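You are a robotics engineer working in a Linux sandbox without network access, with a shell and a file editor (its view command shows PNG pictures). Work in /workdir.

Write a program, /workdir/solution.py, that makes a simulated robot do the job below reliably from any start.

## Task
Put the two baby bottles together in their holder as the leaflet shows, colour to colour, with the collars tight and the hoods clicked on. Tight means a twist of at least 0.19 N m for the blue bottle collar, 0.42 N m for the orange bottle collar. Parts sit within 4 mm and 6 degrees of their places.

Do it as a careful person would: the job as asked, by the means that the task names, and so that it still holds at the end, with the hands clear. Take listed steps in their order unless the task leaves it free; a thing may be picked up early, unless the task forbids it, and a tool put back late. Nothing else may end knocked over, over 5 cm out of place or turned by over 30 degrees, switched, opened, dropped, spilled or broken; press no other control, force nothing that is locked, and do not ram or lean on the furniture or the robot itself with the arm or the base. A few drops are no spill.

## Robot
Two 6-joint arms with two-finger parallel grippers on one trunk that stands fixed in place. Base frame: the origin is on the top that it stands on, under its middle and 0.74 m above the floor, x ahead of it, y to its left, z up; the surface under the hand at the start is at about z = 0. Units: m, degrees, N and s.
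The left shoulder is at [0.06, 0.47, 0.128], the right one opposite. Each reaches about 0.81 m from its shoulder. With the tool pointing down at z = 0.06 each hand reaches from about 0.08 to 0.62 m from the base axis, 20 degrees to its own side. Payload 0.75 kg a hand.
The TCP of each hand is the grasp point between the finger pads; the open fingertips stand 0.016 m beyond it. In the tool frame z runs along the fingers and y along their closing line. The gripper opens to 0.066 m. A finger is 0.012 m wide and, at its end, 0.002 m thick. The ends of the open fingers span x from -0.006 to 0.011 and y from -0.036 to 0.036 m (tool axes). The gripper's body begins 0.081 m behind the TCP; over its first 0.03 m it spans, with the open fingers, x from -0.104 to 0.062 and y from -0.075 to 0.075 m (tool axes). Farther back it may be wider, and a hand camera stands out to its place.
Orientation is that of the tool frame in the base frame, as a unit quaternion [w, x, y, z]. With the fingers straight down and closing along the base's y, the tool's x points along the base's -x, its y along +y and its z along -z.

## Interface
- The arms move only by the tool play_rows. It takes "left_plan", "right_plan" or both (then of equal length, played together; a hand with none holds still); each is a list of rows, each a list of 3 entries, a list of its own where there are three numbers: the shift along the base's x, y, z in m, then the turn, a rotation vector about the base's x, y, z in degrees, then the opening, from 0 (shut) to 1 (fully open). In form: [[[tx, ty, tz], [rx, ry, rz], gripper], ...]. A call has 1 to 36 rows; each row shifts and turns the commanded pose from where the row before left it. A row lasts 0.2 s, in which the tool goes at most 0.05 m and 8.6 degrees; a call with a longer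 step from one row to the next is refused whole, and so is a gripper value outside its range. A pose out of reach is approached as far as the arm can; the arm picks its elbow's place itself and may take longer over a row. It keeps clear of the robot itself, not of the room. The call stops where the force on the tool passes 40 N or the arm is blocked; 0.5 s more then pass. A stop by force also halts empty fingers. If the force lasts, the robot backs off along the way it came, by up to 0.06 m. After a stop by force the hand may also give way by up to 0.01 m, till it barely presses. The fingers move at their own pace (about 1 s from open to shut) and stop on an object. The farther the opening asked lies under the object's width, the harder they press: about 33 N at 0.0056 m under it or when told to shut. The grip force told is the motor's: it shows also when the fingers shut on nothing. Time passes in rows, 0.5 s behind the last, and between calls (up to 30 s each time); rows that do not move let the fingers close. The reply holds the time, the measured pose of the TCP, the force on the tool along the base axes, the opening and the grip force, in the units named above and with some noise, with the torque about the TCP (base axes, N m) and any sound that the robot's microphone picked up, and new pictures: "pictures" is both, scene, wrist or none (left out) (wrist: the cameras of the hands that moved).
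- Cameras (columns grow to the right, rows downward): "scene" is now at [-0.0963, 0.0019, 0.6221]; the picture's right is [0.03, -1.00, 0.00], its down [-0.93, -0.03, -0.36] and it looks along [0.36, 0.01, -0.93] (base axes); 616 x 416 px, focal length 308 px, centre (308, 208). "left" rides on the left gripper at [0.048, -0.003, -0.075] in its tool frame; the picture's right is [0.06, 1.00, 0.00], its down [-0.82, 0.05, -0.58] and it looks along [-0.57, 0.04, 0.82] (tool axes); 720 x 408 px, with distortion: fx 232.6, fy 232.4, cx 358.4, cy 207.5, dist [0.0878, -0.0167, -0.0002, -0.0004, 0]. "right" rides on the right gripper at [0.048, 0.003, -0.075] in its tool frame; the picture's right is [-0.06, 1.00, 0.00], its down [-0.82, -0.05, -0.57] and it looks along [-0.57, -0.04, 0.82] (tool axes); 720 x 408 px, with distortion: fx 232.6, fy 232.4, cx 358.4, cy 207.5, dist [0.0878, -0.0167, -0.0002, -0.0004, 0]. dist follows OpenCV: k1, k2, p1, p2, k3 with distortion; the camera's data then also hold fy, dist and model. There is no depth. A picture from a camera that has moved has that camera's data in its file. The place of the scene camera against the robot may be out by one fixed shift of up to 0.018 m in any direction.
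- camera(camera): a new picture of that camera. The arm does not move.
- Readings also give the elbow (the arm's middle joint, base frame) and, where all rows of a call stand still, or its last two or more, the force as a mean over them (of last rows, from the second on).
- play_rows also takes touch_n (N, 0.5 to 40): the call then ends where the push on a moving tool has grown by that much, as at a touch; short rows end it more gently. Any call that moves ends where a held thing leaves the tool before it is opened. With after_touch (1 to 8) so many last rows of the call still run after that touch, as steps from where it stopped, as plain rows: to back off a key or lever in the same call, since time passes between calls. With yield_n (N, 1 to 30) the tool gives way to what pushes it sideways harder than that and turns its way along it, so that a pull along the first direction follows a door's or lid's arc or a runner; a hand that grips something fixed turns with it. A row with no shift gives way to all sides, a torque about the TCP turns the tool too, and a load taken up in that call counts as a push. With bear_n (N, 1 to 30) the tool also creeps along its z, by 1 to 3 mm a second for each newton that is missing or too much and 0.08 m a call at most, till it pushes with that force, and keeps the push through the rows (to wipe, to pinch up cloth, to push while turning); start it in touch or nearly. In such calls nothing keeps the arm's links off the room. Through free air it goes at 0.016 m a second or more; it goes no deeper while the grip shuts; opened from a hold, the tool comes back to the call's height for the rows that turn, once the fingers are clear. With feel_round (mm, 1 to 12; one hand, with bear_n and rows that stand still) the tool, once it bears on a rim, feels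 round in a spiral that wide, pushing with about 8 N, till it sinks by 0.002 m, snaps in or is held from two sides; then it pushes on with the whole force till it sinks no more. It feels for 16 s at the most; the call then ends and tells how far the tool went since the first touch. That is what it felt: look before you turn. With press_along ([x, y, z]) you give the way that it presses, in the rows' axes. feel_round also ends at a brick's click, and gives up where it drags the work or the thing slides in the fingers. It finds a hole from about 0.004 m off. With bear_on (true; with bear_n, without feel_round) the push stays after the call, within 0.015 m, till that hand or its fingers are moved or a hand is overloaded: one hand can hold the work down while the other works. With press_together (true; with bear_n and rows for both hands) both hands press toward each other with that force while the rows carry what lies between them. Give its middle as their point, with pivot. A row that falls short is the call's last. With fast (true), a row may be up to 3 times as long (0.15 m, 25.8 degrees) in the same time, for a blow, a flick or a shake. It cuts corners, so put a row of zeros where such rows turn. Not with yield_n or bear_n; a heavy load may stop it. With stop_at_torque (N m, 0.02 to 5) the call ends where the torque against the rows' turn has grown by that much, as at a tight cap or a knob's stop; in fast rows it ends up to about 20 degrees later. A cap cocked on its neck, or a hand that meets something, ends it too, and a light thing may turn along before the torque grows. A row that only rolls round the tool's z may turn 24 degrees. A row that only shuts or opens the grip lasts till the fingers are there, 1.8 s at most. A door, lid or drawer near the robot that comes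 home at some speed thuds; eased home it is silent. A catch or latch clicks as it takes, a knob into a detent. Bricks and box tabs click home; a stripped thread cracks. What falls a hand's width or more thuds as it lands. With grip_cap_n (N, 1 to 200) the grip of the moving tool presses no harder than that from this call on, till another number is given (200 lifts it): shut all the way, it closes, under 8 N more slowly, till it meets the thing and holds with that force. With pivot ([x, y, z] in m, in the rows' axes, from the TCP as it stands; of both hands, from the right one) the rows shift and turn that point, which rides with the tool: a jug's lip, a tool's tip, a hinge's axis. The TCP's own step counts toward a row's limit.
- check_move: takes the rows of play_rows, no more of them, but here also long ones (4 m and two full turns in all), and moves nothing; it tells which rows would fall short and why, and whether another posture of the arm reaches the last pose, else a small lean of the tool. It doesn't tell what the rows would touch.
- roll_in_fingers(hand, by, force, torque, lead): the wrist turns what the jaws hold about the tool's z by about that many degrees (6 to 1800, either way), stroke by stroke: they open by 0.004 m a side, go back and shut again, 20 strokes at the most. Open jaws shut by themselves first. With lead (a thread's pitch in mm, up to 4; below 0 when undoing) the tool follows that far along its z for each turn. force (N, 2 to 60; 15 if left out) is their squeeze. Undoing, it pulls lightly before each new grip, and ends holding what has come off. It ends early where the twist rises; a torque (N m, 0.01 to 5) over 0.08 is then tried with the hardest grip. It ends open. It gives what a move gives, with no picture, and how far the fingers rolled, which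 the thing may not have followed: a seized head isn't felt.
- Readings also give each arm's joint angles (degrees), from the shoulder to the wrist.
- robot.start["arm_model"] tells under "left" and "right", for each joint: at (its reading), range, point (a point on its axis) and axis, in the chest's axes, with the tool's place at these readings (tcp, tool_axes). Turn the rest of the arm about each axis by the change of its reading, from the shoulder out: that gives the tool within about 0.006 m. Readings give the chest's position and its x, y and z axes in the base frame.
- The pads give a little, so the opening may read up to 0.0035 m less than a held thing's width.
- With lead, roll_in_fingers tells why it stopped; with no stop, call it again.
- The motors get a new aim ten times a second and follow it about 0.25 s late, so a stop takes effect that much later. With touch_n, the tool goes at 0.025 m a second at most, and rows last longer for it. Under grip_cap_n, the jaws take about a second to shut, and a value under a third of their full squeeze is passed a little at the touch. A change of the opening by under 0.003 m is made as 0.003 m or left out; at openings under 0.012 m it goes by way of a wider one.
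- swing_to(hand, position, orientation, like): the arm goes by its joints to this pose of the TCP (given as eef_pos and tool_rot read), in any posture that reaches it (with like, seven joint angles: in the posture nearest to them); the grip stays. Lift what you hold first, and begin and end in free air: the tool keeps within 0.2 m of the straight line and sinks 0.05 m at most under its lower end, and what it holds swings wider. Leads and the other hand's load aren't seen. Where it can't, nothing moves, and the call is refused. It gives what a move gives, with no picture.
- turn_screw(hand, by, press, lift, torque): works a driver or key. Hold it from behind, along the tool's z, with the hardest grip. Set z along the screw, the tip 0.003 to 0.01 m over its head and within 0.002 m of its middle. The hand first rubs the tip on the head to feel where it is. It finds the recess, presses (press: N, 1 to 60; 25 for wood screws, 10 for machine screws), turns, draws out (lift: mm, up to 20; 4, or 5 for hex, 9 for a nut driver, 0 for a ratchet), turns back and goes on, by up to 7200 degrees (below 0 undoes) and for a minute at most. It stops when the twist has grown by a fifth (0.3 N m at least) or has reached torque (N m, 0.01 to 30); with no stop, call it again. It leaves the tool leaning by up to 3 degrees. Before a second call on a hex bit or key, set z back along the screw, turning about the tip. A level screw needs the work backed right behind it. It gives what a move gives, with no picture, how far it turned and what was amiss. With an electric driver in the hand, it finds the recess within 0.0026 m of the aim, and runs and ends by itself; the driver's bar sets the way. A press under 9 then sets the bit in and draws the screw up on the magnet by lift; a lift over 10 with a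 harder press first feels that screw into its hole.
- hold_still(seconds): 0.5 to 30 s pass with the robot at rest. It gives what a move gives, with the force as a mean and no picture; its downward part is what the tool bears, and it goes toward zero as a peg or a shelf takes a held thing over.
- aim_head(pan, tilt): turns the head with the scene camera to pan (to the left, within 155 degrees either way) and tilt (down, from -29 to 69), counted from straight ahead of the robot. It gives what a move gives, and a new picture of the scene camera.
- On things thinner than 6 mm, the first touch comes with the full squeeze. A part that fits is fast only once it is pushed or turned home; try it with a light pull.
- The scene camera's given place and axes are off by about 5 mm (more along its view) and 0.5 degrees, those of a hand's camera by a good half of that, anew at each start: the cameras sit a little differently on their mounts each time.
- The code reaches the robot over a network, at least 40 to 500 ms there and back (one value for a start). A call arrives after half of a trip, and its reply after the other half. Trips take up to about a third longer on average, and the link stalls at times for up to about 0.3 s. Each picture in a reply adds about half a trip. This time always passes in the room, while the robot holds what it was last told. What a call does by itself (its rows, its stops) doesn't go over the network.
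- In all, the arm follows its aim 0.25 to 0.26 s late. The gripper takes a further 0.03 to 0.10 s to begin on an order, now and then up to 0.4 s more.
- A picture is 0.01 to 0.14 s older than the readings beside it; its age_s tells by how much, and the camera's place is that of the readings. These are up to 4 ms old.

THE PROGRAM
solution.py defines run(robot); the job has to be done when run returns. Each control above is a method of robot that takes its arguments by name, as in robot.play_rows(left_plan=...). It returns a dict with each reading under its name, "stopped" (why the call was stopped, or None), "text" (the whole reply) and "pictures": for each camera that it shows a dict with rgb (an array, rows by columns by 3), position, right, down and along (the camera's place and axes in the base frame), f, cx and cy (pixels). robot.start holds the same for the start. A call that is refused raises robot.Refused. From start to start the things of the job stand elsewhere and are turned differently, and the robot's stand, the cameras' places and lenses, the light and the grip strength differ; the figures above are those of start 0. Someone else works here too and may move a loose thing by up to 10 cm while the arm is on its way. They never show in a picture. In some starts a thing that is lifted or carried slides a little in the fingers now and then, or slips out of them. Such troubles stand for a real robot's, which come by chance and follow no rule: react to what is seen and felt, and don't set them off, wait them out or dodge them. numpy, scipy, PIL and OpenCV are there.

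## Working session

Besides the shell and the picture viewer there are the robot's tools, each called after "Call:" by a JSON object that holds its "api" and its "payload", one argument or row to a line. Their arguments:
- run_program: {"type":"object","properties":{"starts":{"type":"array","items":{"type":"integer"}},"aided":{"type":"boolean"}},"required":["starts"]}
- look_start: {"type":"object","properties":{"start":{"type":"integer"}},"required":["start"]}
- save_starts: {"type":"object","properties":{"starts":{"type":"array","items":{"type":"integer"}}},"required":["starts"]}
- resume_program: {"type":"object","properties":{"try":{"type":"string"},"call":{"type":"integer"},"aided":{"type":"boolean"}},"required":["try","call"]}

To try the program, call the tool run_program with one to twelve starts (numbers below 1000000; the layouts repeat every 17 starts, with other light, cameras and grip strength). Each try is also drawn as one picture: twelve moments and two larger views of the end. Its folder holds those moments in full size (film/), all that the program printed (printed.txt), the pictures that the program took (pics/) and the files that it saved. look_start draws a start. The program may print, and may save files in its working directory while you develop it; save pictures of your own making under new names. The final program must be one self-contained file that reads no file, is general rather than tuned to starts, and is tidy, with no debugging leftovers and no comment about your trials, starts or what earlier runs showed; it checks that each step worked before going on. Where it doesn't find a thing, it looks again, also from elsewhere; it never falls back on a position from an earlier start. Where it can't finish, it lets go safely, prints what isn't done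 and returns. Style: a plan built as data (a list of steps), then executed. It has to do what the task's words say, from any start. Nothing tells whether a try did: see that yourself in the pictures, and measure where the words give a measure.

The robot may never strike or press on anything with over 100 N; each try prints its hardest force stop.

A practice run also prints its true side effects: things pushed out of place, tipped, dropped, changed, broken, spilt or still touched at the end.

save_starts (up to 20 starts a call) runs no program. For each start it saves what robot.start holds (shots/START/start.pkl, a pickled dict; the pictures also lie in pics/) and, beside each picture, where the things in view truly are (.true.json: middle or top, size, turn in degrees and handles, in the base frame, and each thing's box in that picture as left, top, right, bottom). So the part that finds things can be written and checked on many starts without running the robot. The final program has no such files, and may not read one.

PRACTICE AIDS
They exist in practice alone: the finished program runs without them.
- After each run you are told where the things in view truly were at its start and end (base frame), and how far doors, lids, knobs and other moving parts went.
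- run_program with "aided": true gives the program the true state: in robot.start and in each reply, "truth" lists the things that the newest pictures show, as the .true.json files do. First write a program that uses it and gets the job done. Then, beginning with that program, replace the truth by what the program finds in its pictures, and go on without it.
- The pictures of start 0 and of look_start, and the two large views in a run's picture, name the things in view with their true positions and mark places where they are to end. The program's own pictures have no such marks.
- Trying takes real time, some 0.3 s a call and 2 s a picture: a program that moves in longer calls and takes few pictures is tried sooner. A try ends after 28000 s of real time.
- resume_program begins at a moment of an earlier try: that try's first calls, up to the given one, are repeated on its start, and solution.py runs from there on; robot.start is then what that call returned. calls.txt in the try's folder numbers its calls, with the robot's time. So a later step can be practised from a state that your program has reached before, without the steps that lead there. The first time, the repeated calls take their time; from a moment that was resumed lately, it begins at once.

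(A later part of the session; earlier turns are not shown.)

```bash
cd /workdir; cat src/d_vision.py
```

```text
# ---------------------------------------------------------------- vision

def sample(image, pixels):
    pixels = pixels.astype(np.float32)
    return cv2.remap(image, pixels[..., 0], pixels[..., 1], cv2.INTER_LINEAR)


class Picture:
    """A white-balanced picture with its lens, and how much each pixel is like each paint."""

    def __init__(self, data, camera, blinds):
        self.camera, self.blinds = camera, blinds
        self.focal = np.array([data['f'], data.get('fy', data['f'])])
        self.centre = np.array([data['cx'], data['cy']]) - 0.5
        self.distortion = np.array(data.get('dist', np.zeros(5)), float)
        rgb = np.asarray(data['rgb'], np.float32)
        self.size = np.array(rgb.shape[1::-1])
        some = rgb[::4, ::4].reshape(-1, 3)
        grey = some[(some.mean(1) > 70) & (np.ptp(some, axis=1) < 0.25 * some.max(1))]
        grey = grey if len(grey) else np.full((1, 3), 128, np.float32)
        rgb = rgb / np.median(grey / grey.mean(1, keepdims=True), 0)
        self.channels = cv2.cvtColor(rgb, cv2.COLOR_RGB2YCrCb) * np.float32([1, 2, 2])
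        hue, sat, value = cv2.split(cv2.cvtColor(cv2.GaussianBlur(rgb, (0, 0), 0.7), cv2.COLOR_RGB2HSV))
        table = float(np.percentile(grey.mean(1), 35))
        tinted = ramp(sat * value, 6, 14)
        warm = ramp(abs(hue - 32), 27, 20) * tinted
        yellow, pale = ramp(hue - 28 * sat, 17, 22), 0.35 * ramp(sat, 0.12, 0.26)
        self.like = {
            DARK: ramp(value, 0.8 * table, 0.65 * table),
            WHITE: ramp(value, 1.12 * table, 1.3 * table) * ramp(sat, 0.25, 0.17),
            GREEN: ramp(abs(hue - 122), 45, 30) * ramp(sat, 0.08, 0.18) * tinted,
            TEAL: ramp(abs(hue - 178), 22, 14) * ramp(sat, 0.3, 0.5) * tinted,
            BLUE: ramp(abs(hue - 216), 26, 18) * np.maximum(ramp(sat, 0.17, 0.36), pale) * tinted,
            ORANGE: warm * np.maximum((1 - yellow) * ramp(sat, 0.3, 0.55), pale),
            AMBER: warm * yellow * ramp(sat, 0.17, 0.32),
        }

    def project(self, points):
        flat = points[..., :2] / np.maximum(points[..., 2:], 1e-4)
        r2 = np.minimum((flat ** 2).sum(-1, keepdims=True), 4.5)
        k1, k2, p1, p2 = self.distortion[:4]
        bent = flat * (1 + k1 * r2 + k2 * r2 ** 2 + 2 * flat @ [[p2], [p1]]) + r2 * [p2, p1]
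        return bent * self.focal + self.centre

    def rays(self, pixels):
        flat = ((np.asarray(pixels, float) - self.centre) / self.focal).reshape(-1, 1, 2)
        flat = cv2.undistortPoints(flat, np.eye(3), self.distortion).reshape(-1, 2)
        return unit(np.c_[flat, np.ones(len(flat))])

    def contains(self, pixels, margin=0):
        return ((pixels >= margin) & (pixels <= self.size - 1 - margin)).all(-1)

    def patches(self, colour):
        """Some pixels of each patch of that colour."""
        count, labels, stats, _ = cv2.connectedComponentsWithStats((self.like[colour] > 0.5).astype(np.uint8))
        return [np.argwhere(labels == i)[::stats[i, 4] // 100 + 1, ::-1] for i in range(1, count) if stats[i, 4] >= 25]

    def find_edges(self, pixels, normals, paints, reach):
        """How far out along each normal the paint ends; nan where no edge shows."""
        steps = np.arange(-reach - 3, reach + 3.1, 0.5)
        lines = pixels[:, None] + normals[:, None] * steps[:, None]
        values = sample(self.channels, lines)
        at, rows = np.arange(6, len(steps) - 6), np.arange(len(pixels))
        contrast = unit(values[:, at - 5] - values[:, at + 5])
        contrast[np.isin(paints, (WHITE, CLEAR))], contrast[paints == DARK] = X, -X
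        strength = ((values[:, at - 2] - values[:, at + 2]) * contrast).sum(2)
        for paint in set(paints) & set(self.like):
            like = sample(self.like[paint], lines[paints == paint])
            beyond = like[:, at + 6] if paint > WHITE else 0
            strength[paints == paint] *= ramp(np.maximum(like[:, at - 3], like[:, at - 5]) - beyond, 0.1, 0.5)
        best = (strength * np.exp(-0.5 * (steps[at] / reach) ** 2)).argmax(1)
        across = values[rows[:, None], at[best, None] + np.arange(-4, 5)]
        fall = np.maximum(-np.diff((across * contrast[rows, best, None]).sum(2)), 0) ** 2
        offset = steps[at[best]] + fall @ np.arange(-1.75, 2, 0.5) / (fall.sum(1) + 1e-6)
        return np.where((strength[rows, best] > 9) & (best > 0) & (best < len(at) - 1), offset, np.nan)


class Sight:
    """A body as a camera would see it at the present estimate."""

    def __init__(self, body, to_camera):
        self.shape = shape = body.shape
        self.pose = to_camera @ body.pose()
        self.middle = apply(self.pose, shape.middle)
        corners, normals = apply(self.pose, shape.points)[shape.faces], shape.normals @ self.pose[:3, :3].T
        levels = (normals * corners[:, 0]).sum(1)
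        self.front = levels < -1e-9
        self.facing = -levels / norm(corners.mean(1), axis=1)
        corners, self.normals, self.levels = corners[self.front], normals[self.front], levels[self.front]
        self.walls = np.cross(np.roll(corners, -1, 1), corners).transpose(1, 2, 0).astype(np.float32)

    def cast(self, rays):
        """Distance and paint of the first face that each ray meets."""
        depth, paint = np.full(len(rays), np.inf), np.full(len(rays), NOTHING)
        near = np.flatnonzero(norm(np.cross(rays, self.middle), axis=1) < self.shape.radius)
        ray, face = np.nonzero((rays[near].astype(np.float32) @ self.walls >= 0).all(0))
        distance = self.levels[face] / np.minimum((rays[near[ray]] * self.normals[face]).sum(1), -1e-12)
        order = np.argsort(-distance)
        depth[near[ray[order]]] = distance[order]
        paint[near[ray[order]]] = self.shape.paints[self.front][face[order]]
        return depth, paint


class View:
    """What a picture should show, and its comparison with what it does show."""

    def __init__(self, picture, bodies):
        self.picture = picture
        self.to_camera = inv(picture.camera.pose())
        self.sights = {body: Sight(body, self.to_camera) for body in bodies}

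    def cast_others(self, body, rays):
        depth, paint = np.full(len(rays), np.inf), np.full(len(rays), NOTHING)
        for other, sight in self.sights.items():
            if other is not body:
                distance, met = sight.cast(rays)
                depth, paint = np.minimum(depth, distance), np.where(distance < depth, met, paint)
        centres, radii = apply(self.to_camera, self.picture.blinds[:, :3]), self.picture.blinds[:, 3]
        along = rays @ centres.T
        met = (along > 0) & ((centres ** 2).sum(1) - along ** 2 < radii ** 2)
        distance = np.where(met, along, np.inf).min(1, initial=np.inf)
        return np.minimum(depth, distance), np.where(distance < depth, PLAIN, paint)

    def match(self, body, doubt):
        """Slides the body's coloured patch over the picture, within a covariance in pixels.

        Gives the best overlap, its shift, the patch's middle on the body and the share
        of the patch that is in view, or None where that is too little.
        """
        picture, colour, sight = self.picture, body.shape.colour, Sight(body, self.to_camera)
        points = apply(sight.pose, body.shape.coloured)
        pixels = picture.project(points[unit(points)[:, 2] > 0.4])
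        if not picture.contains(pixels).any():
            return None
        low, high = np.maximum(pixels.min(0), 0), np.minimum(pixels.max(0), picture.size)
        step = max(1.0, np.sqrt(np.prod(high - low)) / 60)

        def grid(border):
            counts = np.ceil((high - low) / step).astype(int)
            return low + step * np.stack(np.meshgrid(*[np.arange(-border, n + border + 1) for n in counts]), -1)

        window = grid(5)
        rays = picture.rays(window)
        (depth, paint), (other_depth, other_paint) = sight.cast(rays), self.cast_others(body, rays)
        inside = picture.contains(window).ravel()
        own = (paint == colour) & (depth < other_depth) & inside
        around = ~np.isin(paint, (colour, SHADE)) & (other_paint != colour) & inside
        seen = own.sum() / max((paint == colour).sum(), 1) * picture.contains(pixels).sum() / len(points)
        area = own.sum() * step ** 2
        if area < 20 or seen < 0.1:
            return None
        seen *= ramp(area, 0, 0.2 * np.prod(high - low))  # a sliver tells little
        border = int(min(3.5 * np.sqrt(np.diag(doubt).max()), 70) / step) + 1
        like = sample(picture.like[colour], grid(5 + border))
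        hit, stray = [cv2.matchTemplate(like, mask.reshape(window.shape[:2]).astype(np.float32), cv2.TM_CCORR)
                      for mask in (own, around)]
        overlap = (hit / (own.sum() + stray)).ravel()
        shifts = step * np.stack(np.meshgrid(*[np.arange(-border, border + 1)] * 2), -1).reshape(-1, 2)
        best = np.argmax(overlap - 0.01 * (shifts @ inv(doubt) * shifts).sum(1))
        return overlap[best], shifts[best], apply(inv(sight.pose), (rays[own] * depth[own, None]).mean(0)), seen

    def outline(self, body):
        """Points on the body where a paint should visibly end, their outward normals and paints."""
        picture, sight, shape = self.picture, self.sights[body], body.shape
        paints, beyond = shape.paints[:, None], shape.paints[shape.across]
        ends = ~sight.front[shape.across] | (beyond < paints) & (beyond > SHADE) & (paints > WHITE)
        ends &= (beyond != CLEAR) | (paints == CLEAR) | (sight.facing[:, None] > 0.4)
        face, side = np.nonzero(ends & sight.front[:, None] & (paints > PLAIN))
        first, second = shape.faces[face, side], shape.faces[face, (side + 1) % 4]
        start, end = shape.points[first], shape.points[second]
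        span = norm(unit(apply(sight.pose, end)) - unit(apply(sight.pose, start)), axis=1) * picture.focal[0]
        marks = np.arange(1, span.sum(), 2.5)
        edge = np.searchsorted(np.cumsum(span), marks)
        share = (1 - (np.cumsum(span)[edge] - marks) / span[edge])[:, None]
        points, paints = start[edge] + share * (end - start)[edge], shape.paints[face[edge]]
        seen = apply(sight.pose, points)
        pixels = picture.project(seen)
        along = unit(picture.project(apply(sight.pose, points + 0.01 * (end - start)[edge])) - pixels)
        normals = along[:, ::-1] * [-1, 1]
        keep = np.flatnonzero(picture.contains(pixels, 6) & (unit(seen)[:, 2] > 0.5))
        for offset in (0.4, 3, -1):
            if len(keep):
                rays = picture.rays(pixels[keep] + offset * normals[keep])
                (depth, paint), (other_depth, other_paint) = sight.cast(rays), self.cast_others(body, rays)
                same = np.where(depth < other_depth, paint, other_paint) == paints[keep]
                if offset > 0:
                    slack = np.where(paint == PLAIN, 12 * MM, 4 * MM)
                    keep = keep[~same & (np.minimum(depth + slack, other_depth + MM) > norm(seen[keep], axis=1))]
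                else:
                    keep = keep[same & (depth < other_depth)]
        self.last = first[edge[keep]], second[edge[keep]], share[keep]  # DEV
        return points[keep], normals[keep], paints[keep]


def pixel_rates(picture, body, points):
    """Where points on a body show, and how their pixels move with a twist of the body."""
    camera, places = picture.camera.pose(), apply(body.pose(), points)
    seen = apply(inv(camera), places)
    pixels = picture.project(seen)
    rates = np.stack([picture.project(seen + 1e-6 * axis) - pixels for axis in camera[:3, :3]], -1) / 1e-6
    return pixels, np.concatenate([rates, np.cross(places[..., None, :], rates)], -1)


def fit_patches(belief, picture, bodies):
    """Rough fit by coloured patches; moves the mean only. Gives each visible body's overlap and share in view."""
    cov, overlaps, seen, view = belief.cov, {}, {}, View(picture, bodies)
    coloured = [body for body in bodies if body.shape.colour > WHITE]
    for body in sorted(coloured, key=lambda b: norm(view.sights[b].middle) / b.shape.radius):
        twists = body.twists() - picture.camera.twists()
        rates = pixel_rates(picture, body, body.shape.coloured.mean(0))[1] @ twists
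        match = view.match(body, rates @ cov @ rates.T + 4 * np.eye(2))
        if match:
            overlaps[body], shift, middle, seen[body] = match
            if overlaps[body] > 0.4:
                rates = pixel_rates(picture, body, middle)[1] @ twists
                gain = cov @ rates.T @ inv(rates @ cov @ rates.T + (1.5 + 0.1 * norm(shift)) ** 2 * np.eye(2))
                belief.mean = belief.mean + gain @ shift
                cov, view = cov - gain @ rates @ cov, View(picture, bodies)
    return overlaps, seen


def edge_terms(picture, body, outline, reach):
    """Normal equations for a twist of the body from its edges, and which of them fit."""
    points, normals, paints = outline
    pixels, rates = pixel_rates(picture, body, points)
    offsets = picture.find_edges(pixels, normals, paints, reach)
    found, offsets = np.isfinite(offsets), np.nan_to_num(offsets)
    distance = norm(apply(body.pose(), points) - picture.camera.place(), axis=1)
    sigma = np.hypot(0.45, 0.15 * MM * picture.focal[0] / distance)
    weights = found / (1 + (offsets / (sigma * reach / 2)) ** 2) ** 2 / sigma ** 2
    weights *= np.where(paints == CLEAR, 0.3, 1) * min(0.5, 25 / len(points))
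    rows = np.c_[np.einsum('ni,nij->nj', normals, rates), offsets, sigma]
    sums = rows.T @ (rows * weights[:, None])
    sums -= np.outer(sums[7], sums[7]) / (sums[7, 7] + 2)  # all edges may lie a little in or out
    return sums[:6, :6], sums[:6, 6], found & (abs(offsets) < 2.5 * sigma)


def support(picture, bodies, body):
    """How well a picture bears out the estimate of a body, by its edges and its patch (0 to 1)."""
    view = View(picture, bodies)
    outline, match = view.outline(body), view.match(body, 0.1 * np.eye(2))
    if len(outline[0]) < 8 or not match:
        return 0.0
    return edge_terms(picture, body, outline, 2)[2].mean() * match[0]


def observe(belief, picture, bodies, also=()):
    """Updates the belief by a picture. Gives, for each body in view, how well it fits (0 to 1)."""
    prior = belief.mean.copy()
    overlaps, seen = fit_patches(belief, picture, bodies)
    fits = dict.fromkeys(overlaps, 0.0)
    used = [body for body in overlaps if overlaps[body] > 0.1] + list(also)
    for reaches in [(24, 16, 10)] * bool(also) + [(7, 5), (4, 3), (3, 2, 2)]:
        view = View(picture, bodies)
        outlines = {body: view.outline(body) for body in used}
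        for body in used:
            if (outlines[body][2] > CLEAR).sum() < 8:
                del outlines[body]
                fits.pop(body, None)
        for reach in reaches:
            information, pull = np.zeros_like(belief.cov), np.zeros_like(prior)
            for body, outline in outlines.items():
                matrix, vector, fitting = edge_terms(picture, body, outline, reach)
                fits[body] = fitting[outline[2] > CLEAR].mean()
                if reach > 2 or fits[body] > 0.35:
                    twists = body.twists() - picture.camera.twists()
                    information += twists.T @ matrix @ twists
                    pull += twists.T @ vector
            cov = np.linalg.solve(np.eye(len(prior)) + belief.cov @ information, belief.cov)
            belief.mean = prior + cov @ (pull + information @ (belief.mean - prior))
    belief.cov = (cov + cov.T) / 2
    picture.overlaps = overlaps  # DEV
    return {body: fit for body, fit in fits.items() if fit > 0.6 or seen.get(body, 1) > 0.5}
```

```bash
cd /workdir; cat src/e_arm.py
```

```text
# ---------------------------------------------------------------- arms

LOWEST = np.radians([-172, -100, 15, -120, -102, -172])
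HIGHEST = np.radians([172, 68, 170, 120, 123, 172])
STIFFNESS = np.array([43, 265, 227, 10, 37, 10.0])
SAG = np.radians([0, 0.15, 0.15, 0, 0, 0])
SLACK = np.radians([0.15, 0.12, 0.12, 0.25, 0.25, 0.25])
UPPER_ARM, FOREARM, HAND = np.array([0.05955, 0, 0.3]), 0.3, 0.1997
WIDEST = 0.066


def pointing(yaw, pitch=0.0):
    """Tool axes with the fingers leaning from straight down toward a heading."""
    return turn(yaw * Z) @ turn(-pitch * Y) @ np.diag([-1.0, 1, -1])


def steps_between(start, end, length, angle):
    return max(norm((end - start)[:3, 3]) / length, norm(turn_vector(end[:3, :3] @ start[:3, :3].T)) / angle)


def camera_pose(data):
    left, _, right = np.linalg.svd(np.array([data['right'], data['down'], data['along']], float).T)
    return frame(data['position'], left @ right)


def beads(start, end, radius, count):
    """Spheres (x, y, z, radius) along a line."""
    return np.c_[np.linspace(start, end, count), np.full(count, radius)]


def hand_spheres(opening):
    half = opening / 2 / MM
    finger = [(3, 1, 9, 7), (3, 5, -5, 11), (1, 11, -24, 17), (0, 18, -48, 23), (0, 22, -75, 25)]
    rest = [(0, -48, -97, 30), (0, 0, -97, 30), (0, 48, -97, 30), (51, 0, -86, 14), (-82, 0, -112, 32),
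            (-48, 0, -122, 30), (0, 0, -140, 42), (0, 0, -175, 40)]
    return np.array([(x, side * (half + y), z, r) for side in (1, -1) for x, y, z, r in finger] + rest) * MM


class Arm:
    """One arm with its hand and camera. Joint angles are true ones unless called read or aim."""

    def __init__(self, robot, belief, hand):
        self.robot, self.belief, self.hand = robot, belief, hand
        self.side = 1 if hand == 'left' else -1
        self.shoulder = np.array([0.06, 0.47 * self.side, 0.128])
        self.offset = belief.add(np.radians([1.2, 0.8, 0.8, 2.5, 2.5, 2.5]))
        self.flex = belief.add(np.radians([0, 0.1, 0.1, 0, 0.5, 0]))
        self.slack = belief.add(SLACK)
        self.camera, self.grasp = Body(belief, hand), Body(belief, 'grasp')
        self.fingers = [Body(belief, 'finger', finger_shape(side)) for side in (1, -1)]
        self.read, self.held, self.width, self.heard = None, None, WIDEST, ''
        self.grip, self.drift, self.blocked = 1.0, np.zeros((2, 6)), False
        self.note(robot.start)
        self.aim, self.aim_sure = self.read - SAG * self.weight(self.read), False
        mount = inv(self.forward(self.read)[0]) @ camera_pose(robot.start['pictures'][hand])
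        self.camera.attach(self, mount, spread(2.5, 2, 2.5, 0.25, 0.25, 0.25))

    def forward(self, joints):
        """The tool's pose, and a point on and the direction of each joint's axis."""
        sign = -self.side
        waist = turn(sign * joints[0] * Z)
        elbow = self.shoulder + waist @ turn(joints[1] * Y) @ UPPER_ARM
        forearm = waist @ turn((joints[1] + joints[2] - np.pi / 2) * Y) @ turn(sign * joints[3] * X)
        wrist = elbow + FOREARM * forearm[:, 0]
        tool = forearm @ turn((joints[4] + np.pi / 2) * Y) @ turn(sign * joints[5] * Z)
        points = np.array([self.shoulder, self.shoulder, elbow, wrist, wrist, wrist])
        axes = np.array([sign * Z, waist[:, 1], waist[:, 1], sign * forearm[:, 0], forearm[:, 1], sign * tool[:, 2]])
        return frame(wrist + HAND * tool[:, 2], tool), points, axes

    def inverse(self, pose, stretch=0.595):
        """Joint angles for a tool pose, or None where it is out of reach."""
        sign, wrist = -self.side, apply(pose, -HAND * Z) - self.shoulder
        if not 0.1 < norm(wrist) < stretch:
            return None
        upper, crook = norm(UPPER_ARM), np.arctan2(UPPER_ARM[0], UPPER_ARM[2])
        bend = np.arccos((wrist @ wrist - upper ** 2 - FOREARM ** 2) / (2 * upper * FOREARM))
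        lean = np.arctan2(norm(wrist[:2]), wrist[2]) - np.arctan2(FOREARM * np.sin(bend), upper + FOREARM * np.cos(bend))
        rest = (turn(heading(wrist) * Z) @ turn((lean + bend - np.pi / 2) * Y)).T @ pose[:3, :3]
        way = -1 if rest[2, 2] > 0 else 1
        joints = np.array([sign * heading(wrist), lean - crook, bend + crook,
                           sign * np.arctan2(way * rest[1, 2], -way * rest[2, 2]),
                           way * np.arccos(np.clip(rest[0, 2], -1, 1)),
                           sign * np.arctan2(way * rest[0, 1], -way * rest[0, 0])])
        return joints if (joints > LOWEST).all() and (joints < HIGHEST).all() else None

    def reach(self, pose):
        joints = self.inverse(pose)
        if joints is None:
            raise Trouble(f'the {self.hand} hand cannot reach there')
        return joints

    def weight(self, joints):
        """The torque of the arm's own weight on each joint."""
        tool, points, axes = self.forward(joints)
        shoulder, elbow, wrist = points[1:4]
        masses = [(1, 0.8, 0.3 * shoulder + 0.7 * elbow), (2, 0.73, 0.37 * elbow + 0.63 * wrist),
                  (5, 0.72, apply(tool, [-0.017, 0, -0.1]))]
        return sum((np.arange(6) <= last) * np.cross(axes, centre - points)[:, 2] * -9.81 * mass
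                   for last, mass, centre in masses)

    def errors(self, joints):
        mean = self.belief.mean
        return mean[self.offset] + mean[self.slack] + mean[self.flex] * self.weight(joints)

    def joints(self):
        mean = self.belief.mean
        return self.read + mean[self.offset] + mean[self.slack] + mean[self.flex] * self.load

    def pose(self):
        return self.forward(self.joints())[0]

    def twists(self):
        _, points, axes = self.forward(self.joints())
        twists = np.zeros((6, len(self.belief.mean)))
        twists[:, self.offset] = twists[:, self.slack] = np.c_[np.cross(points, axes), axes].T
        twists[:, self.flex] = twists[:, self.offset] * self.load
        return twists

    def spheres(self, joints):
        tool, points, _ = self.forward(joints)
        hand = hand_spheres(WIDEST)
        return np.r_[np.c_[apply(tool, hand[:, :3]), hand[:, 3]], beads(points[3], points[2], 0.042, 8),
                     beads(points[2], (points[1] + points[2]) / 2, 0.045, 4)]

    def note(self, reply):
        """Takes over the readings; the tool's pose refines the rounded joint angles."""
        read = np.radians(np.delete(reply[self.hand + '_joint angles'], 2))
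        tool, points, axes = self.forward(read)
        rotation = Rotation.from_quat(np.roll(reply[self.hand + '_tool_rot'], -1)).as_matrix()
        rates = np.r_[9 * np.cross(axes, tool[:3, 3] - points).T, axes.T, np.eye(6)]
        misses = np.r_[9 * (reply[self.hand + '_eef_pos'] - tool[:3, 3]), turn_vector(rotation @ tool[:3, :3].T), [0] * 6]
        read += np.linalg.lstsq(rates, misses, rcond=None)[0]
        if self.read is not None:
            keep = np.exp(-np.sqrt(abs(read - self.read) / (20 * DEG)))
            self.belief.fade(self.slack, keep, SLACK * np.sqrt(1 - keep ** 2))
        self.read, self.load = read, self.weight(read)
        self.opening = reply[self.hand + '_opening']
        self.twist, self.push = reply[self.hand + '_ft_torque'][2], reply[self.hand + '_force'][2]
        self.heard += ''.join(line for line in reply.get('text', '').splitlines() if line.startswith('heard'))
        for finger, side in zip(self.fingers, (1, -1)):
            finger.attach(self, frame(side * self.opening / 2 * Y), spread(0.2, 0.1, 0.2, 0.1, 0.1, 0.1))

    def swing(self, aim):
        """Goes by the joints, which also tells the robot the aim outright."""
        pose = self.forward(aim)[0]
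        reply = self.robot.swing_to(hand=self.hand, position=pose[:3, 3].tolist(),
                                    orientation=np.roll(Rotation.from_matrix(pose[:3, :3]).as_quat(), 1).tolist(),
                                    like=np.insert(np.degrees(aim), 2, 0).tolist())
        self.aim, self.aim_sure = aim, True
        self.check(reply)

    def check(self, reply):
        self.note(reply)
        short = any('out of reach' in key for key in reply)
        if reply['stopped'] or short:
            self.aim, self.aim_sure = self.read - short * SAG * self.load, False
            raise Trouble(reply['stopped'] or f'the {self.hand} hand fell short')

    def rows(self, aims):
        poses = [self.forward(aim)[0] for aim in [self.aim, *aims]]
        return {self.hand + '_plan': [
            [(b[:3, 3] - a[:3, 3]).tolist(), np.degrees(turn_vector(b[:3, :3] @ a[:3, :3].T)).round(7).tolist(), self.grip]
            for a, b in zip(poses, poses[1:])]}

    def send(self, aims, rest=1, **options):
        """Plays one row for each aim, then rows at rest."""
        if not self.aim_sure:
            with suppress(self.robot.Refused):
                self.swing(self.aim)
        aims = aims + [aims[-1] if aims else self.aim] * rest
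        for first in range(0, len(aims), 36):
            batch = aims[first:first + 36]
            reply = self.robot.play_rows(**self.rows(batch), **options)
            self.aim = batch[-1]
            self.check(reply)

    def clears_body(self, pose):
        """Asks the robot whether a tool pose, with some room round it, is clear of its own body."""
        shifts = [(0, 0, 40), (0, 0, -3), (4, 0, -3), (0, 4, -3), (-4, 0, -3), (0, -4, -3)]
        targets = [self.inverse(shifted(pose, np.array(shift) * MM)) for shift in shifts]
        if any(joints is None for joints in targets):
            return False
        aims = [self.aim_for(joints - self.errors(joints), np.zeros(6)) for joints in targets]
        way = list(np.linspace(self.aim, aims[0], 5)[1:-1])
        return 'body' not in self.robot.check_move(**self.rows(way + aims))['text']

    def aim_for(self, read, way):
        """The aim that brings soft, rubbing joints to these readings, each coming from one side."""
        load = self.weight(read)
        friction = np.radians([0.1, 0.15 + 0.085 * abs(load[1]), 0.25, 0.14, 0.2, 0.1])
        return read - SAG * load + way * friction - self.drift[0] * (1 + way) / 2 - self.drift[1] * (1 - way) / 2

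    def follow(self, path, free=True):
        """Goes through close joint positions. In free air it eases off at the end and learns from the miss."""
        read, way, aims = self.read, np.zeros(6), []
        for joints in path:
            wanted = joints - self.errors(joints)
            moves = abs(wanted - read) > 0.04 * DEG
            read, way = np.where(moves, wanted, read), np.where(moves, np.sign(wanted - read), way)
            aims.append(self.aim_for(read, way))
        self.send(aims + aims[-1:] * 2 + [self.aim_for(read, 0.3 * way)] * free)
        self.blocked = self.push > 10 and (self.forward(self.read)[0] - self.forward(read)[0])[2, 3] > 2 * MM
        if free and not self.blocked:
            self.drift += 0.3 * np.clip(self.read - read, -0.4 * DEG, 0.4 * DEG) * [way > 0, way < 0]

    def travel(self, corners):
        """Goes along straight lines in joint space, swinging past a straight wrist."""
        path, straight = [], False
        for start, end in zip(corners, corners[1:]):
            poses = [self.forward(joints)[0] for joints in np.linspace(start, end, 7)]
            count = int(6 * max(steps_between(a, b, 22 * MM, 5 * DEG) for a, b in zip(poses, poses[1:]))) + 3
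            for share in (1 - np.cos(np.linspace(0, np.pi, count))) / 2:
                joints = start + share * (end - start)
                if abs(joints[4]) < 12 * DEG:
                    straight = True
                elif straight:
                    if path:
                        self.follow(path)
                    self.swing(self.aim_for(joints - self.errors(joints), np.zeros(6)))
                    path, straight = [joints], False
                else:
                    path.append(joints)
        self.follow(path)

    def glide(self, goal, step=8 * MM, free=True):
        """Moves the tool in a straight line."""
        start = self.pose()
        shift, spin = goal[:3, 3] - start[:3, 3], turn_vector(goal[:3, :3] @ start[:3, :3].T)
        count = int(steps_between(start, goal, step, 4 * DEG)) + 1
        self.follow([self.reach(frame(start[:3, 3] + share * shift, turn(share * spin) @ start[:3, :3]))
                     for share in np.arange(1, count + 1) / count], free)

    def settle(self, goal, within, point=(0, 0, 0)):
        """Brings a point of the tool to its place; the wrist makes up the last small miss."""
        for attempt in range(7):
            joints = self.joints()
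            tool, points, axes = self.forward(joints)
            miss = apply(goal, point) - apply(tool, point)
            if abs(miss[2]) > max(within, 1.2 * MM) or norm(miss[:2]) > within + 2 * MM \
                    or norm(turn_vector(goal[:3, :3] @ tool[:3, :3].T)) > 1.2 * DEG:
                self.glide(goal)
            elif norm(miss[:2]) > within:
                rates = np.cross(axes, apply(tool, point) - points)[3:5].T
                joints[3:5] += np.linalg.lstsq(rates * [[1], [1], [0.3]], miss * [1, 1, 0.3], rcond=None)[0]
                self.follow([joints])
            else:
                return
            if attempt and self.blocked:
                return

    def bear(self, poses, force):
        """Goes through tool poses while pushing down with about that force."""
        aims = []
        for pose, push in zip(poses, np.broadcast_to(force, len(poses))):
            joints = self.reach(pose)
            _, points, axes = self.forward(joints)
            give = np.cross(axes, pose[:3, 3] - points)[:, 2] * -push / STIFFNESS
            aims.append(self.aim_for(joints - self.errors(joints), np.zeros(6)) + give)
        self.send(aims, rest=2)

    def set_opening(self, opening, force=200):
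        self.grip = opening / WIDEST
        self.send([], rest=3, grip_cap_n=force)

    def slipped(self):
        return self.held and self.opening < min(self.width / 3, 5 * MM)

    def open(self):
        """Opens the fingers, but not far for a thin thing."""
        opening = min(WIDEST, 4 * self.width)
        if self.grip != opening / WIDEST or self.opening < opening - 3 * MM:
            self.set_opening(opening)
```

```bash
cd /workdir; cat src/f_room.py src/g_parts.py
```

```text
# ---------------------------------------------------------------- the room

MAST = beads([0, 0, 0.06], [-0.15, 0, 0.6], 0.02, 30)
FEET = [((0, 0, 0), [(50, 0), (50, 40), (42, 75), (0, 75)])] + \
       [((0.06, y, 0), [(105, 0), (105, 20), (85, 20), (85, 90), (60, 90), (60, 160), (0, 160)]) for y in (0.47, -0.47)]
FIXED = np.concatenate([Shape(turned(profile, PLAIN)).cloud + place for place, profile in FEET])
FARTHEST = 0.58
STANDING = spread(8, 8, 0.1, 0.1, 0.1, 5)


def on_table(place):
    return -0.1 < place[0] < 0.62 and abs(place[1]) < 0.7


def resting(shape, place, rotation=np.eye(3)):
    """The pose of a shape that touches the table, with its middle over a place."""
    return frame([*(place - rotation[:2] @ shape.middle), -(shape.points @ rotation[2]).min()], rotation)


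def resting_turns(thing):
    """The ways that a thing may be turned on the table."""
    for lie in [0, *thing.shape.lies] if thing.doubtful else [0]:
        oblong = thing.shape in (RING_SHAPE, HOLDER_SHAPE)
        for yaw in range(0, 360 if 0 < lie < 3 else 180 if oblong else 1, 12):
            yield turn(yaw * DEG * Z) @ turn(lie * X)


class Room:
    """What the robot knows of the things around it, and how it looks and gets about."""

    def __init__(self, robot, shapes):
        self.robot, self.belief = robot, Belief()
        self.arms = [Arm(robot, self.belief, hand) for hand in ('left', 'right')]
        self.head, self.probe = Body(self.belief, 'scene'), Body(self.belief, 'probe')
        self.head.attach(None, frame(), spread(10, 10, 12, 0.5, 0.5, 0.5))
        self.leaflet = Body(self.belief, 'leaflet', LEAFLET_SHAPE)
        self.things = {name: Body(self.belief, name, shape) for name, shape in shapes.items()}
        self.refuted = []

    def other(self, arm):
        return self.arms[arm is self.arms[0]]

    def known(self):
        return [thing for thing in [*self.things.values(), self.leaflet] if thing.known]

    def stack(self, thing):
        """A thing with all that sits on it."""
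        return [thing] + [part for child in self.known() if child.parent is thing for part in self.stack(child)]

    def clouds(self, ignore=()):
        """Points on each thing that stands about."""
        return [apply(thing.pose(), thing.shape.cloud) for thing in self.known() if thing not in ignore]

    # looking

    def snap(self, arm=None):
        camera = arm.camera if arm else self.head
        reply = self.robot.camera(camera=camera.name)
        self.reply = reply  # DEV
        data = reply['pictures'][camera.name]
        if not arm:
            camera.base = camera_pose(data)
        blinds = [MAST] + [other.spheres(other.joints()) for other in self.arms if other is not arm]
        return Picture(data, camera, np.concatenate(blinds))

    def shown(self, picture):
        return self.known() + (picture.camera.parent.fingers if picture.camera.parent else [])

    def look(self, arm=None, also=(), picture=None):
        """Takes a picture, by a hand or else by the head. Gives how well each thing in view fits."""
        picture, belief = picture or self.snap(arm), self.belief
        loose = [thing for thing in self.things.values() if not thing.parent]
        for thing in loose:
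            thing.loosen(0.02 * STANDING)
        before = belief.mean.copy(), belief.cov.copy()
        fits = observe(belief, picture, self.shown(picture), also)
        moved = [thing for thing in loose if fits.get(thing, 1) < 0.7]
        found = self.spot(picture, [thing for thing in loose if not thing.known or fits.get(thing, 1) < 0.35])
        if moved or found:
            belief.mean, belief.cov = before
            earlier = {thing: (thing.pose(), thing.known) for thing in found}
            for thing in moved:
                thing.loosen(STANDING)
            for thing, pose in found.items():
                thing.attach(None, pose, STANDING)
            fits = observe(belief, picture, self.shown(picture), also)
            for thing, (pose, known) in earlier.items():
                if fits.get(thing, 0) < 0.6:
                    thing.attach(None, pose, STANDING)
                    thing.known, fits[thing] = known, 0
        self.report(picture, fits)  # DEV
        return fits

    def try_at(self, view, shape, pixel, rotation):
        """Lays a shape on the table where a pixel shows it. Gives its overlap there, and that pose."""
        picture, overlap = view.picture, 0
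        camera, pose = picture.camera.pose(), resting(shape, (0, 0), rotation)
        anchor, self.probe.shape = apply(pose, shape.coloured.mean(0)), shape
        for reach in (0.5, 0.1, 0):
            ray = camera[:3, :3] @ picture.rays(pixel)[0]
            distance = (camera[2, 3] - anchor[2]) / max(-ray[2], 1e-3)
            self.probe.base = shifted(pose, camera[:3, 3] + distance * ray - anchor)
            if distance < 0.05 or not on_table(self.probe.place()):
                return 0, pose
            if reach:
                match = view.match(self.probe, (reach * shape.radius * picture.focal[0] / distance) ** 2 * np.eye(2))
                if not match or match[0] < 0.2:
                    return 0, pose
                overlap, pixel = match[0], pixel + match[1]
        return overlap, self.probe.base

    def candidates(self, picture, things):
        """Where things may lie, by the coloured patches that nothing else explains, as (overlap, pose, thing)."""
        absent = [part for thing in things for part in self.stack(thing)]
        view, offers = View(picture, [body for body in self.shown(picture) if body not in absent]), []
        for thing in things:
            colour = thing.shape.colour
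            for patch in picture.patches(colour):
                if np.isin(view.cast_others(None, picture.rays(patch))[1], (colour, PLAIN, CLEAR)).mean() < 0.5:
                    offers += [(*self.try_at(view, thing.shape, patch.mean(0), rotation), thing)
                               for rotation in resting_turns(thing)]
        return sorted((offer for offer in offers if offer[0] > 0.4), key=lambda offer: -offer[0])

    def spot(self, picture, things):
        """Looks for things at places that are free. Gives their poses."""
        absent = [part for thing in things for part in self.stack(thing)] + [arm.held for arm in self.arms]
        found = {}
        for _, pose, thing in self.candidates(picture, things):
            if thing not in found:
                taken = [MAST[:1, :3]] + self.clouds(absent + [self.things['holder']] * thing.doubtful)
                taken += [apply(found[other], other.shape.cloud) for other in found]
                taken += [[place] for shape, place in self.refuted if shape is thing.shape]
                if norm((np.concatenate(taken) - apply(pose, thing.shape.coloured.mean(0)))[:, :2], axis=1).min() > 0.015:
                    found[thing] = pose
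        return found

    def likeliest(self, picture, thing, body, guesses):
        """Takes on the guess that fits a thing best: a pose and a play of the body that carries it, and a handicap."""
        belief, bodies = self.belief, self.shown(picture)
        mean, cov, best, top = belief.mean.copy(), belief.cov.copy(), guesses[0], 0

        def assume(pose, play, _):
            belief.mean, belief.cov, body.base = mean.copy(), cov.copy(), pose
            body.loosen(play)

        for guess in guesses:
            if top + guess[2] < 0.95:
                assume(*guess)
                observe(belief, picture, bodies)
                score = support(picture, bodies, thing) - guess[2]
                self.guess_log(picture, thing, guess, score + guess[2])  # DEV
                if score > top:
                    best, top = guess, score
        assume(*best)

    def find_lie(self, picture, thing):
        """Finds how a thing lies on the table near where it is thought to be."""
        poses, middle = [thing.pose()], apply(thing.pose(), thing.shape.middle)
        for _, pose, _ in self.candidates(picture, [thing]):
            ends = apply(pose, thing.shape.middle + [[0, 0, 0], [0, 0, 0.03]])
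            new = all(norm(ends - apply(other, thing.shape.middle + [[0, 0, 0], [0, 0, 0.03]])) > 0.012
                      for other in poses[1:])
            if new and len(poses) < 8 and norm(ends[0] - middle) < 0.12:
                poses.append(pose)
        thing.attach(None, poses[0], np.zeros(6))
        self.likeliest(picture, thing, thing, [(pose, STANDING, 0) for pose in poses])

    def find_leaflet(self, picture):
        """Finds the leaflet by its lower edge, the longest bright one on the table."""
        ground = np.mgrid[0.15:0.5:0.003, -0.6:0.6:0.005, 0:1][..., 0].transpose(1, 2, 0)
        edge, best = np.float32([[-1] * 10 + [1] * 84 + [-1] * 10]), 35
        for yaw in np.radians(np.arange(-30, 30.1, 0.5)):
            places = ground @ turn(yaw * Z).T
            luma = sample(picture.channels, picture.project(apply(inv(picture.camera.pose()), places)))[..., 0]
            steps = ramp(luma[3:] / (luma[:-3] + 1), 1.05, 1.35) * (places[3:, :, 0] < 0.54)
            _, score, _, (column, row) = cv2.minMaxLoc(cv2.matchTemplate(steps, edge, cv2.TM_CCORR))
            if score > best:
                best = score
                self.leaflet.attach(None, frame(places[row + 1, column + 52], turn(yaw * Z)), np.zeros(6))
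        self.leaflet.score = best  # DEV

    def find_turn(self, picture, thing):
        """Finds how a thing is turned about its own axis."""
        view, base, offers = View(picture, self.shown(picture)), thing.base, []
        for yaw in np.radians(np.arange(-90, 90, 5)):
            thing.base = base @ frame(rotation=turn(yaw * Z))
            offers.append(((view.match(thing, 4 * np.eye(2)) or [0])[0], thing.base))
        best, play = max(offers, key=lambda offer: offer[0])[1], spread(0.7, 0.7, 0.2, 0.3, 0.3, 3)
        self.likeliest(picture, thing, thing, [(base, play, 0), (best, play, 0)])

    # getting about

    def clearance(self, arm, ignore=(), other_joints=None):
        """A function that tells how far the arm and its load are from all else, for given joint angles."""
        carried, other = self.stack(arm.held) if arm.held else [], self.other(arm)
        tree = cKDTree(np.concatenate([FIXED] + self.clouds([*ignore, *carried])))
        load = np.concatenate([np.zeros((0, 3))] + [apply(inv(arm.pose()) @ thing.pose(), thing.shape.cloud[::9])
                                                    for thing in carried if thing not in ignore])
        balls = np.r_[MAST, other.spheres(other.joints() if other_joints is None else other_joints)]

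        def gap(joints):
            spheres = np.r_[arm.spheres(joints), np.c_[apply(arm.forward(joints)[0], load), np.full(len(load), 2 * MM)]]
            centres = spheres[:, :3]
            apart = [tree.query(centres, distance_upper_bound=0.1)[0], FARTHEST - centres[:, 0],
                     centres[:, 2] + 0.02 * (spheres[:, 3] < 12 * MM),
                     (norm(centres[:, None] - balls[:, :3], axis=2) - balls[:, 3]).min(1)]
            return (np.min(apart, 0) - spheres[:, 3]).min()

        return gap

    def go(self, arm, pose):
        """Moves a hand to a pose along the lowest way that is clear."""
        start, goal, gap = arm.joints(), arm.reach(pose), self.clearance(arm)
        ends = [(arm.forward(joints)[0][:3, 3], gap(joints)) for joints in (start, goal)]

        def raised(joints, height, farthest=0.58):
            tool = arm.forward(joints)[0]
            tool[2, 3] = max(tool[2, 3], height)
            wrist = apply(tool, -HAND * Z) - arm.shoulder
            out = min(norm(wrist[:2]), np.sqrt(max(farthest ** 2 - wrist[2] ** 2, 0.04)))
            tool[:2, 3] += unit(wrist[:2]) * out - wrist[:2]
            found = arm.inverse(tool)
            return joints if found is None else found

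        def shortfall(corners):
            worst = 0
            for a, b in zip(corners, corners[1:]):
                for joints in np.linspace(a, b, int(abs(b - a) @ [2, 2, 2, 1, 1, 0.5] / (4 * DEG)) + 2):
                    place = arm.forward(joints)[0][:3, 3]
                    wanted = min(0.025, *[there - 2 * MM + 0.15 * norm(place - end) for end, there in ends])
                    worst = max(worst, wanted - gap(joints))
            return worst

        ways = [[start, goal]] + [[start, raised(start, z), raised(goal, z), goal] for z in (0.12, 0.16, 0.2, 0.24, 0.28)]
        ways += [[start, raised(start, z), raised(start, z, out), raised(goal, z, out), raised(goal, z), goal]
                 for z in (0.22, 0.3) for out in (0.48, 0.4)]
        tried = []
        for way in ways:
            tried.append(shortfall(way))
            if tried[-1] == 0:
                break
        self.log('go', arm.hand, pose[:3, 3], 'ways', np.array(tried) / MM, 'ends', ends[0][1], ends[1][1])  # DEV
        if min(tried) > 0.015:
            raise Trouble(f'no clear way for the {arm.hand} hand')
        way = ways[int(np.argmin(tried))]
        arm.travel(way[:1] + [b for a, b in zip(way, way[1:]) if abs(b - a).max() > 1e-6 or b is goal])

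    def park(self, arm):
        pose = frame(arm.shoulder + [0.24, -0.04 * arm.side, 0.14], pointing(-10 * DEG * arm.side))
        if norm(arm.pose()[:3, 3] - pose[:3, 3]) > 0.03:
            self.go(arm, pose)


# ---------------------------------------------------------------- parts and grips

PAD = np.array([3, 0, 8]) * MM
FINGERTIP = np.array([3.5, 0, 16]) * MM
IN_VIEW = np.array([-40, 0, 90]) * MM
YAWS = np.radians(np.arange(-180, 180, 15))
PITCHES = np.radians([0, 10, 20, 30, -10, -20])
THREAD = 4 * MM / (2 * np.pi)


def grip_pose(place, yaw, pitch, point=PAD):
    """The tool's pose with one of its points at a place."""
    return frame(place, pointing(yaw, pitch)) @ frame(-point)


@dataclass
class Part:
    """How a part is held and where it goes."""
    shape: Shape
    on: str             # the thing that it sits on
    seat: np.ndarray    # its final place on that
    rest: float         # how high over its seat it lies when only laid on
    entry: float        # how high over its seat it begins to go on
    clear: float        # how high over its seat it is free to move sideways
    grip: float         # the height on it where the fingers take it from above
    waist: float        # the height on it where they take it from the side
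    width: float        # the opening of the fingers on it
    tipping: float      # a tilt from which it falls back upright
    squeeze: float
    twist: float        # the twist that makes it tight, in N m

    def grips(self, fallen):
        """Tool poses in the part's frame, in sets that are alike by the part's symmetry."""
        ring = self.shape is RING_SHAPE
        for pitch in np.radians([*range(40, 170, 8), *range(-40, -170, -8)]) if fallen else PITCHES:
            height = self.waist + (self.grip - self.waist) * np.cos(pitch) + PAD[0] * abs(np.sin(pitch))
            if not (ring and fallen):
                yield [grip_pose(height * Z, yaw, pitch) for yaw in ((0, np.pi) if ring else YAWS)]
            elif abs(pitch) > 60 * DEG:
                yield [grip_pose(HANDLE_GRIP * [side, 1, 1], yaw * DEG, pitch) for side in (1, -1) for yaw in (90, -90)]


def make_part(shape, on, seat, sizes, tipping, squeeze=200, twist=0.0):
    return Part(shape, on, np.array(seat) * MM, *np.array(sizes) * MM, tipping * DEG, squeeze, twist)


def bottle_parts(name, colour, socket, twist):
    bottle = f'{name} bottle'
    return {
        bottle: make_part(bottle_shape(colour), 'holder', (socket, 0, 6), (0, 24, 24, 84, 70, 53), 0),
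        f'{name} teat': make_part(TEAT_SHAPE, bottle, (0, 0, 110), (0, 5, 5, 18, 15, 26), 20, squeeze=6),
        f'{name} collar': make_part(collar_shape(colour), bottle, (0, 0, 104), (8, 15.5, 47.5, 11.5, 5, 49), 56,
                                    twist=twist),
        f'{name} hood': make_part(hood_shape(colour), bottle, (0, 0, 115), (1.3, 7, 37, 14, 14, 47), 28, squeeze=12),
    }


PARTS = {**bottle_parts('blue', BLUE, 60, 0.19), **bottle_parts('orange', ORANGE, -60, 0.42),
         'handle ring': make_part(RING_SHAPE, 'orange bottle', (0, 0, 98), (0, 17, 61, 3, 3, 51), 0)}
HANDLE_GRIP, HANDLE_WIDTH = np.array([53.5, 0, -22]) * MM, 6 * MM


@dataclass
class Goal:
    """Where a part is to be put: on a target, or else on the table, there perhaps tipped."""
    target: Body
    place: np.ndarray
    tip: float = 0.0
    entry: float = 0.0
    clear: float = 0.02

    def base(self):
        return self.target.pose() if self.target else frame()

    def layings(self, shape, closing):
        """The poses that the part may have there, given the fingers' closing line in the part's frame."""
        if self.target:
            return [frame(self.place, turn(yaw * Z)) for yaw in ((0, np.pi) if shape is RING_SHAPE else YAWS)]
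        tipped = [resting(shape, (0, 0), turn(tip * closing)) for tip in {self.tip, -self.tip}]
        return [frame([*self.place, 0], turn(yaw * Z)) @ pose for yaw in YAWS for pose in tipped]


def way_back(pose):
    """The shift that takes a hand away from a grip."""
    return 0.06 * unit(Z - pose[:3, 2])


def strain(arm, gap, pose, back, farthest=0.583):
    """How awkward a tool pose is together with one some way back; infinite where either is impossible."""
    lean, askew = np.pi - tilt(pose), abs(pose[2, 1])
    if lean > 82 * DEG or askew > 0.2:
        return np.inf
    total = 1.5 * lean ** 2 + 30 * askew ** 2
    for tool in (pose, shifted(pose, back)):
        joints = arm.inverse(tool, farthest)
        room = -1 if joints is None or abs(joints[4]) < 16 * DEG or abs(joints[5]) > 163 * DEG else gap(joints)
        if room < 0:
            return np.inf
        stretch = norm(apply(tool, -HAND * Z) - arm.shoulder)
        total += ramp(stretch, 0.55, 0.583) + 4 * ramp(room, 0.02, 0) ** 2 + joints[3] ** 2 + 0.05 * joints[5] ** 2
    return total


def cheapest_first(offers):
    """Sorts tuples that begin with a strain, and leaves out the impossible ones."""
    return sorted((offer for offer in offers if offer[0] < np.inf), key=lambda offer: offer[0])
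```

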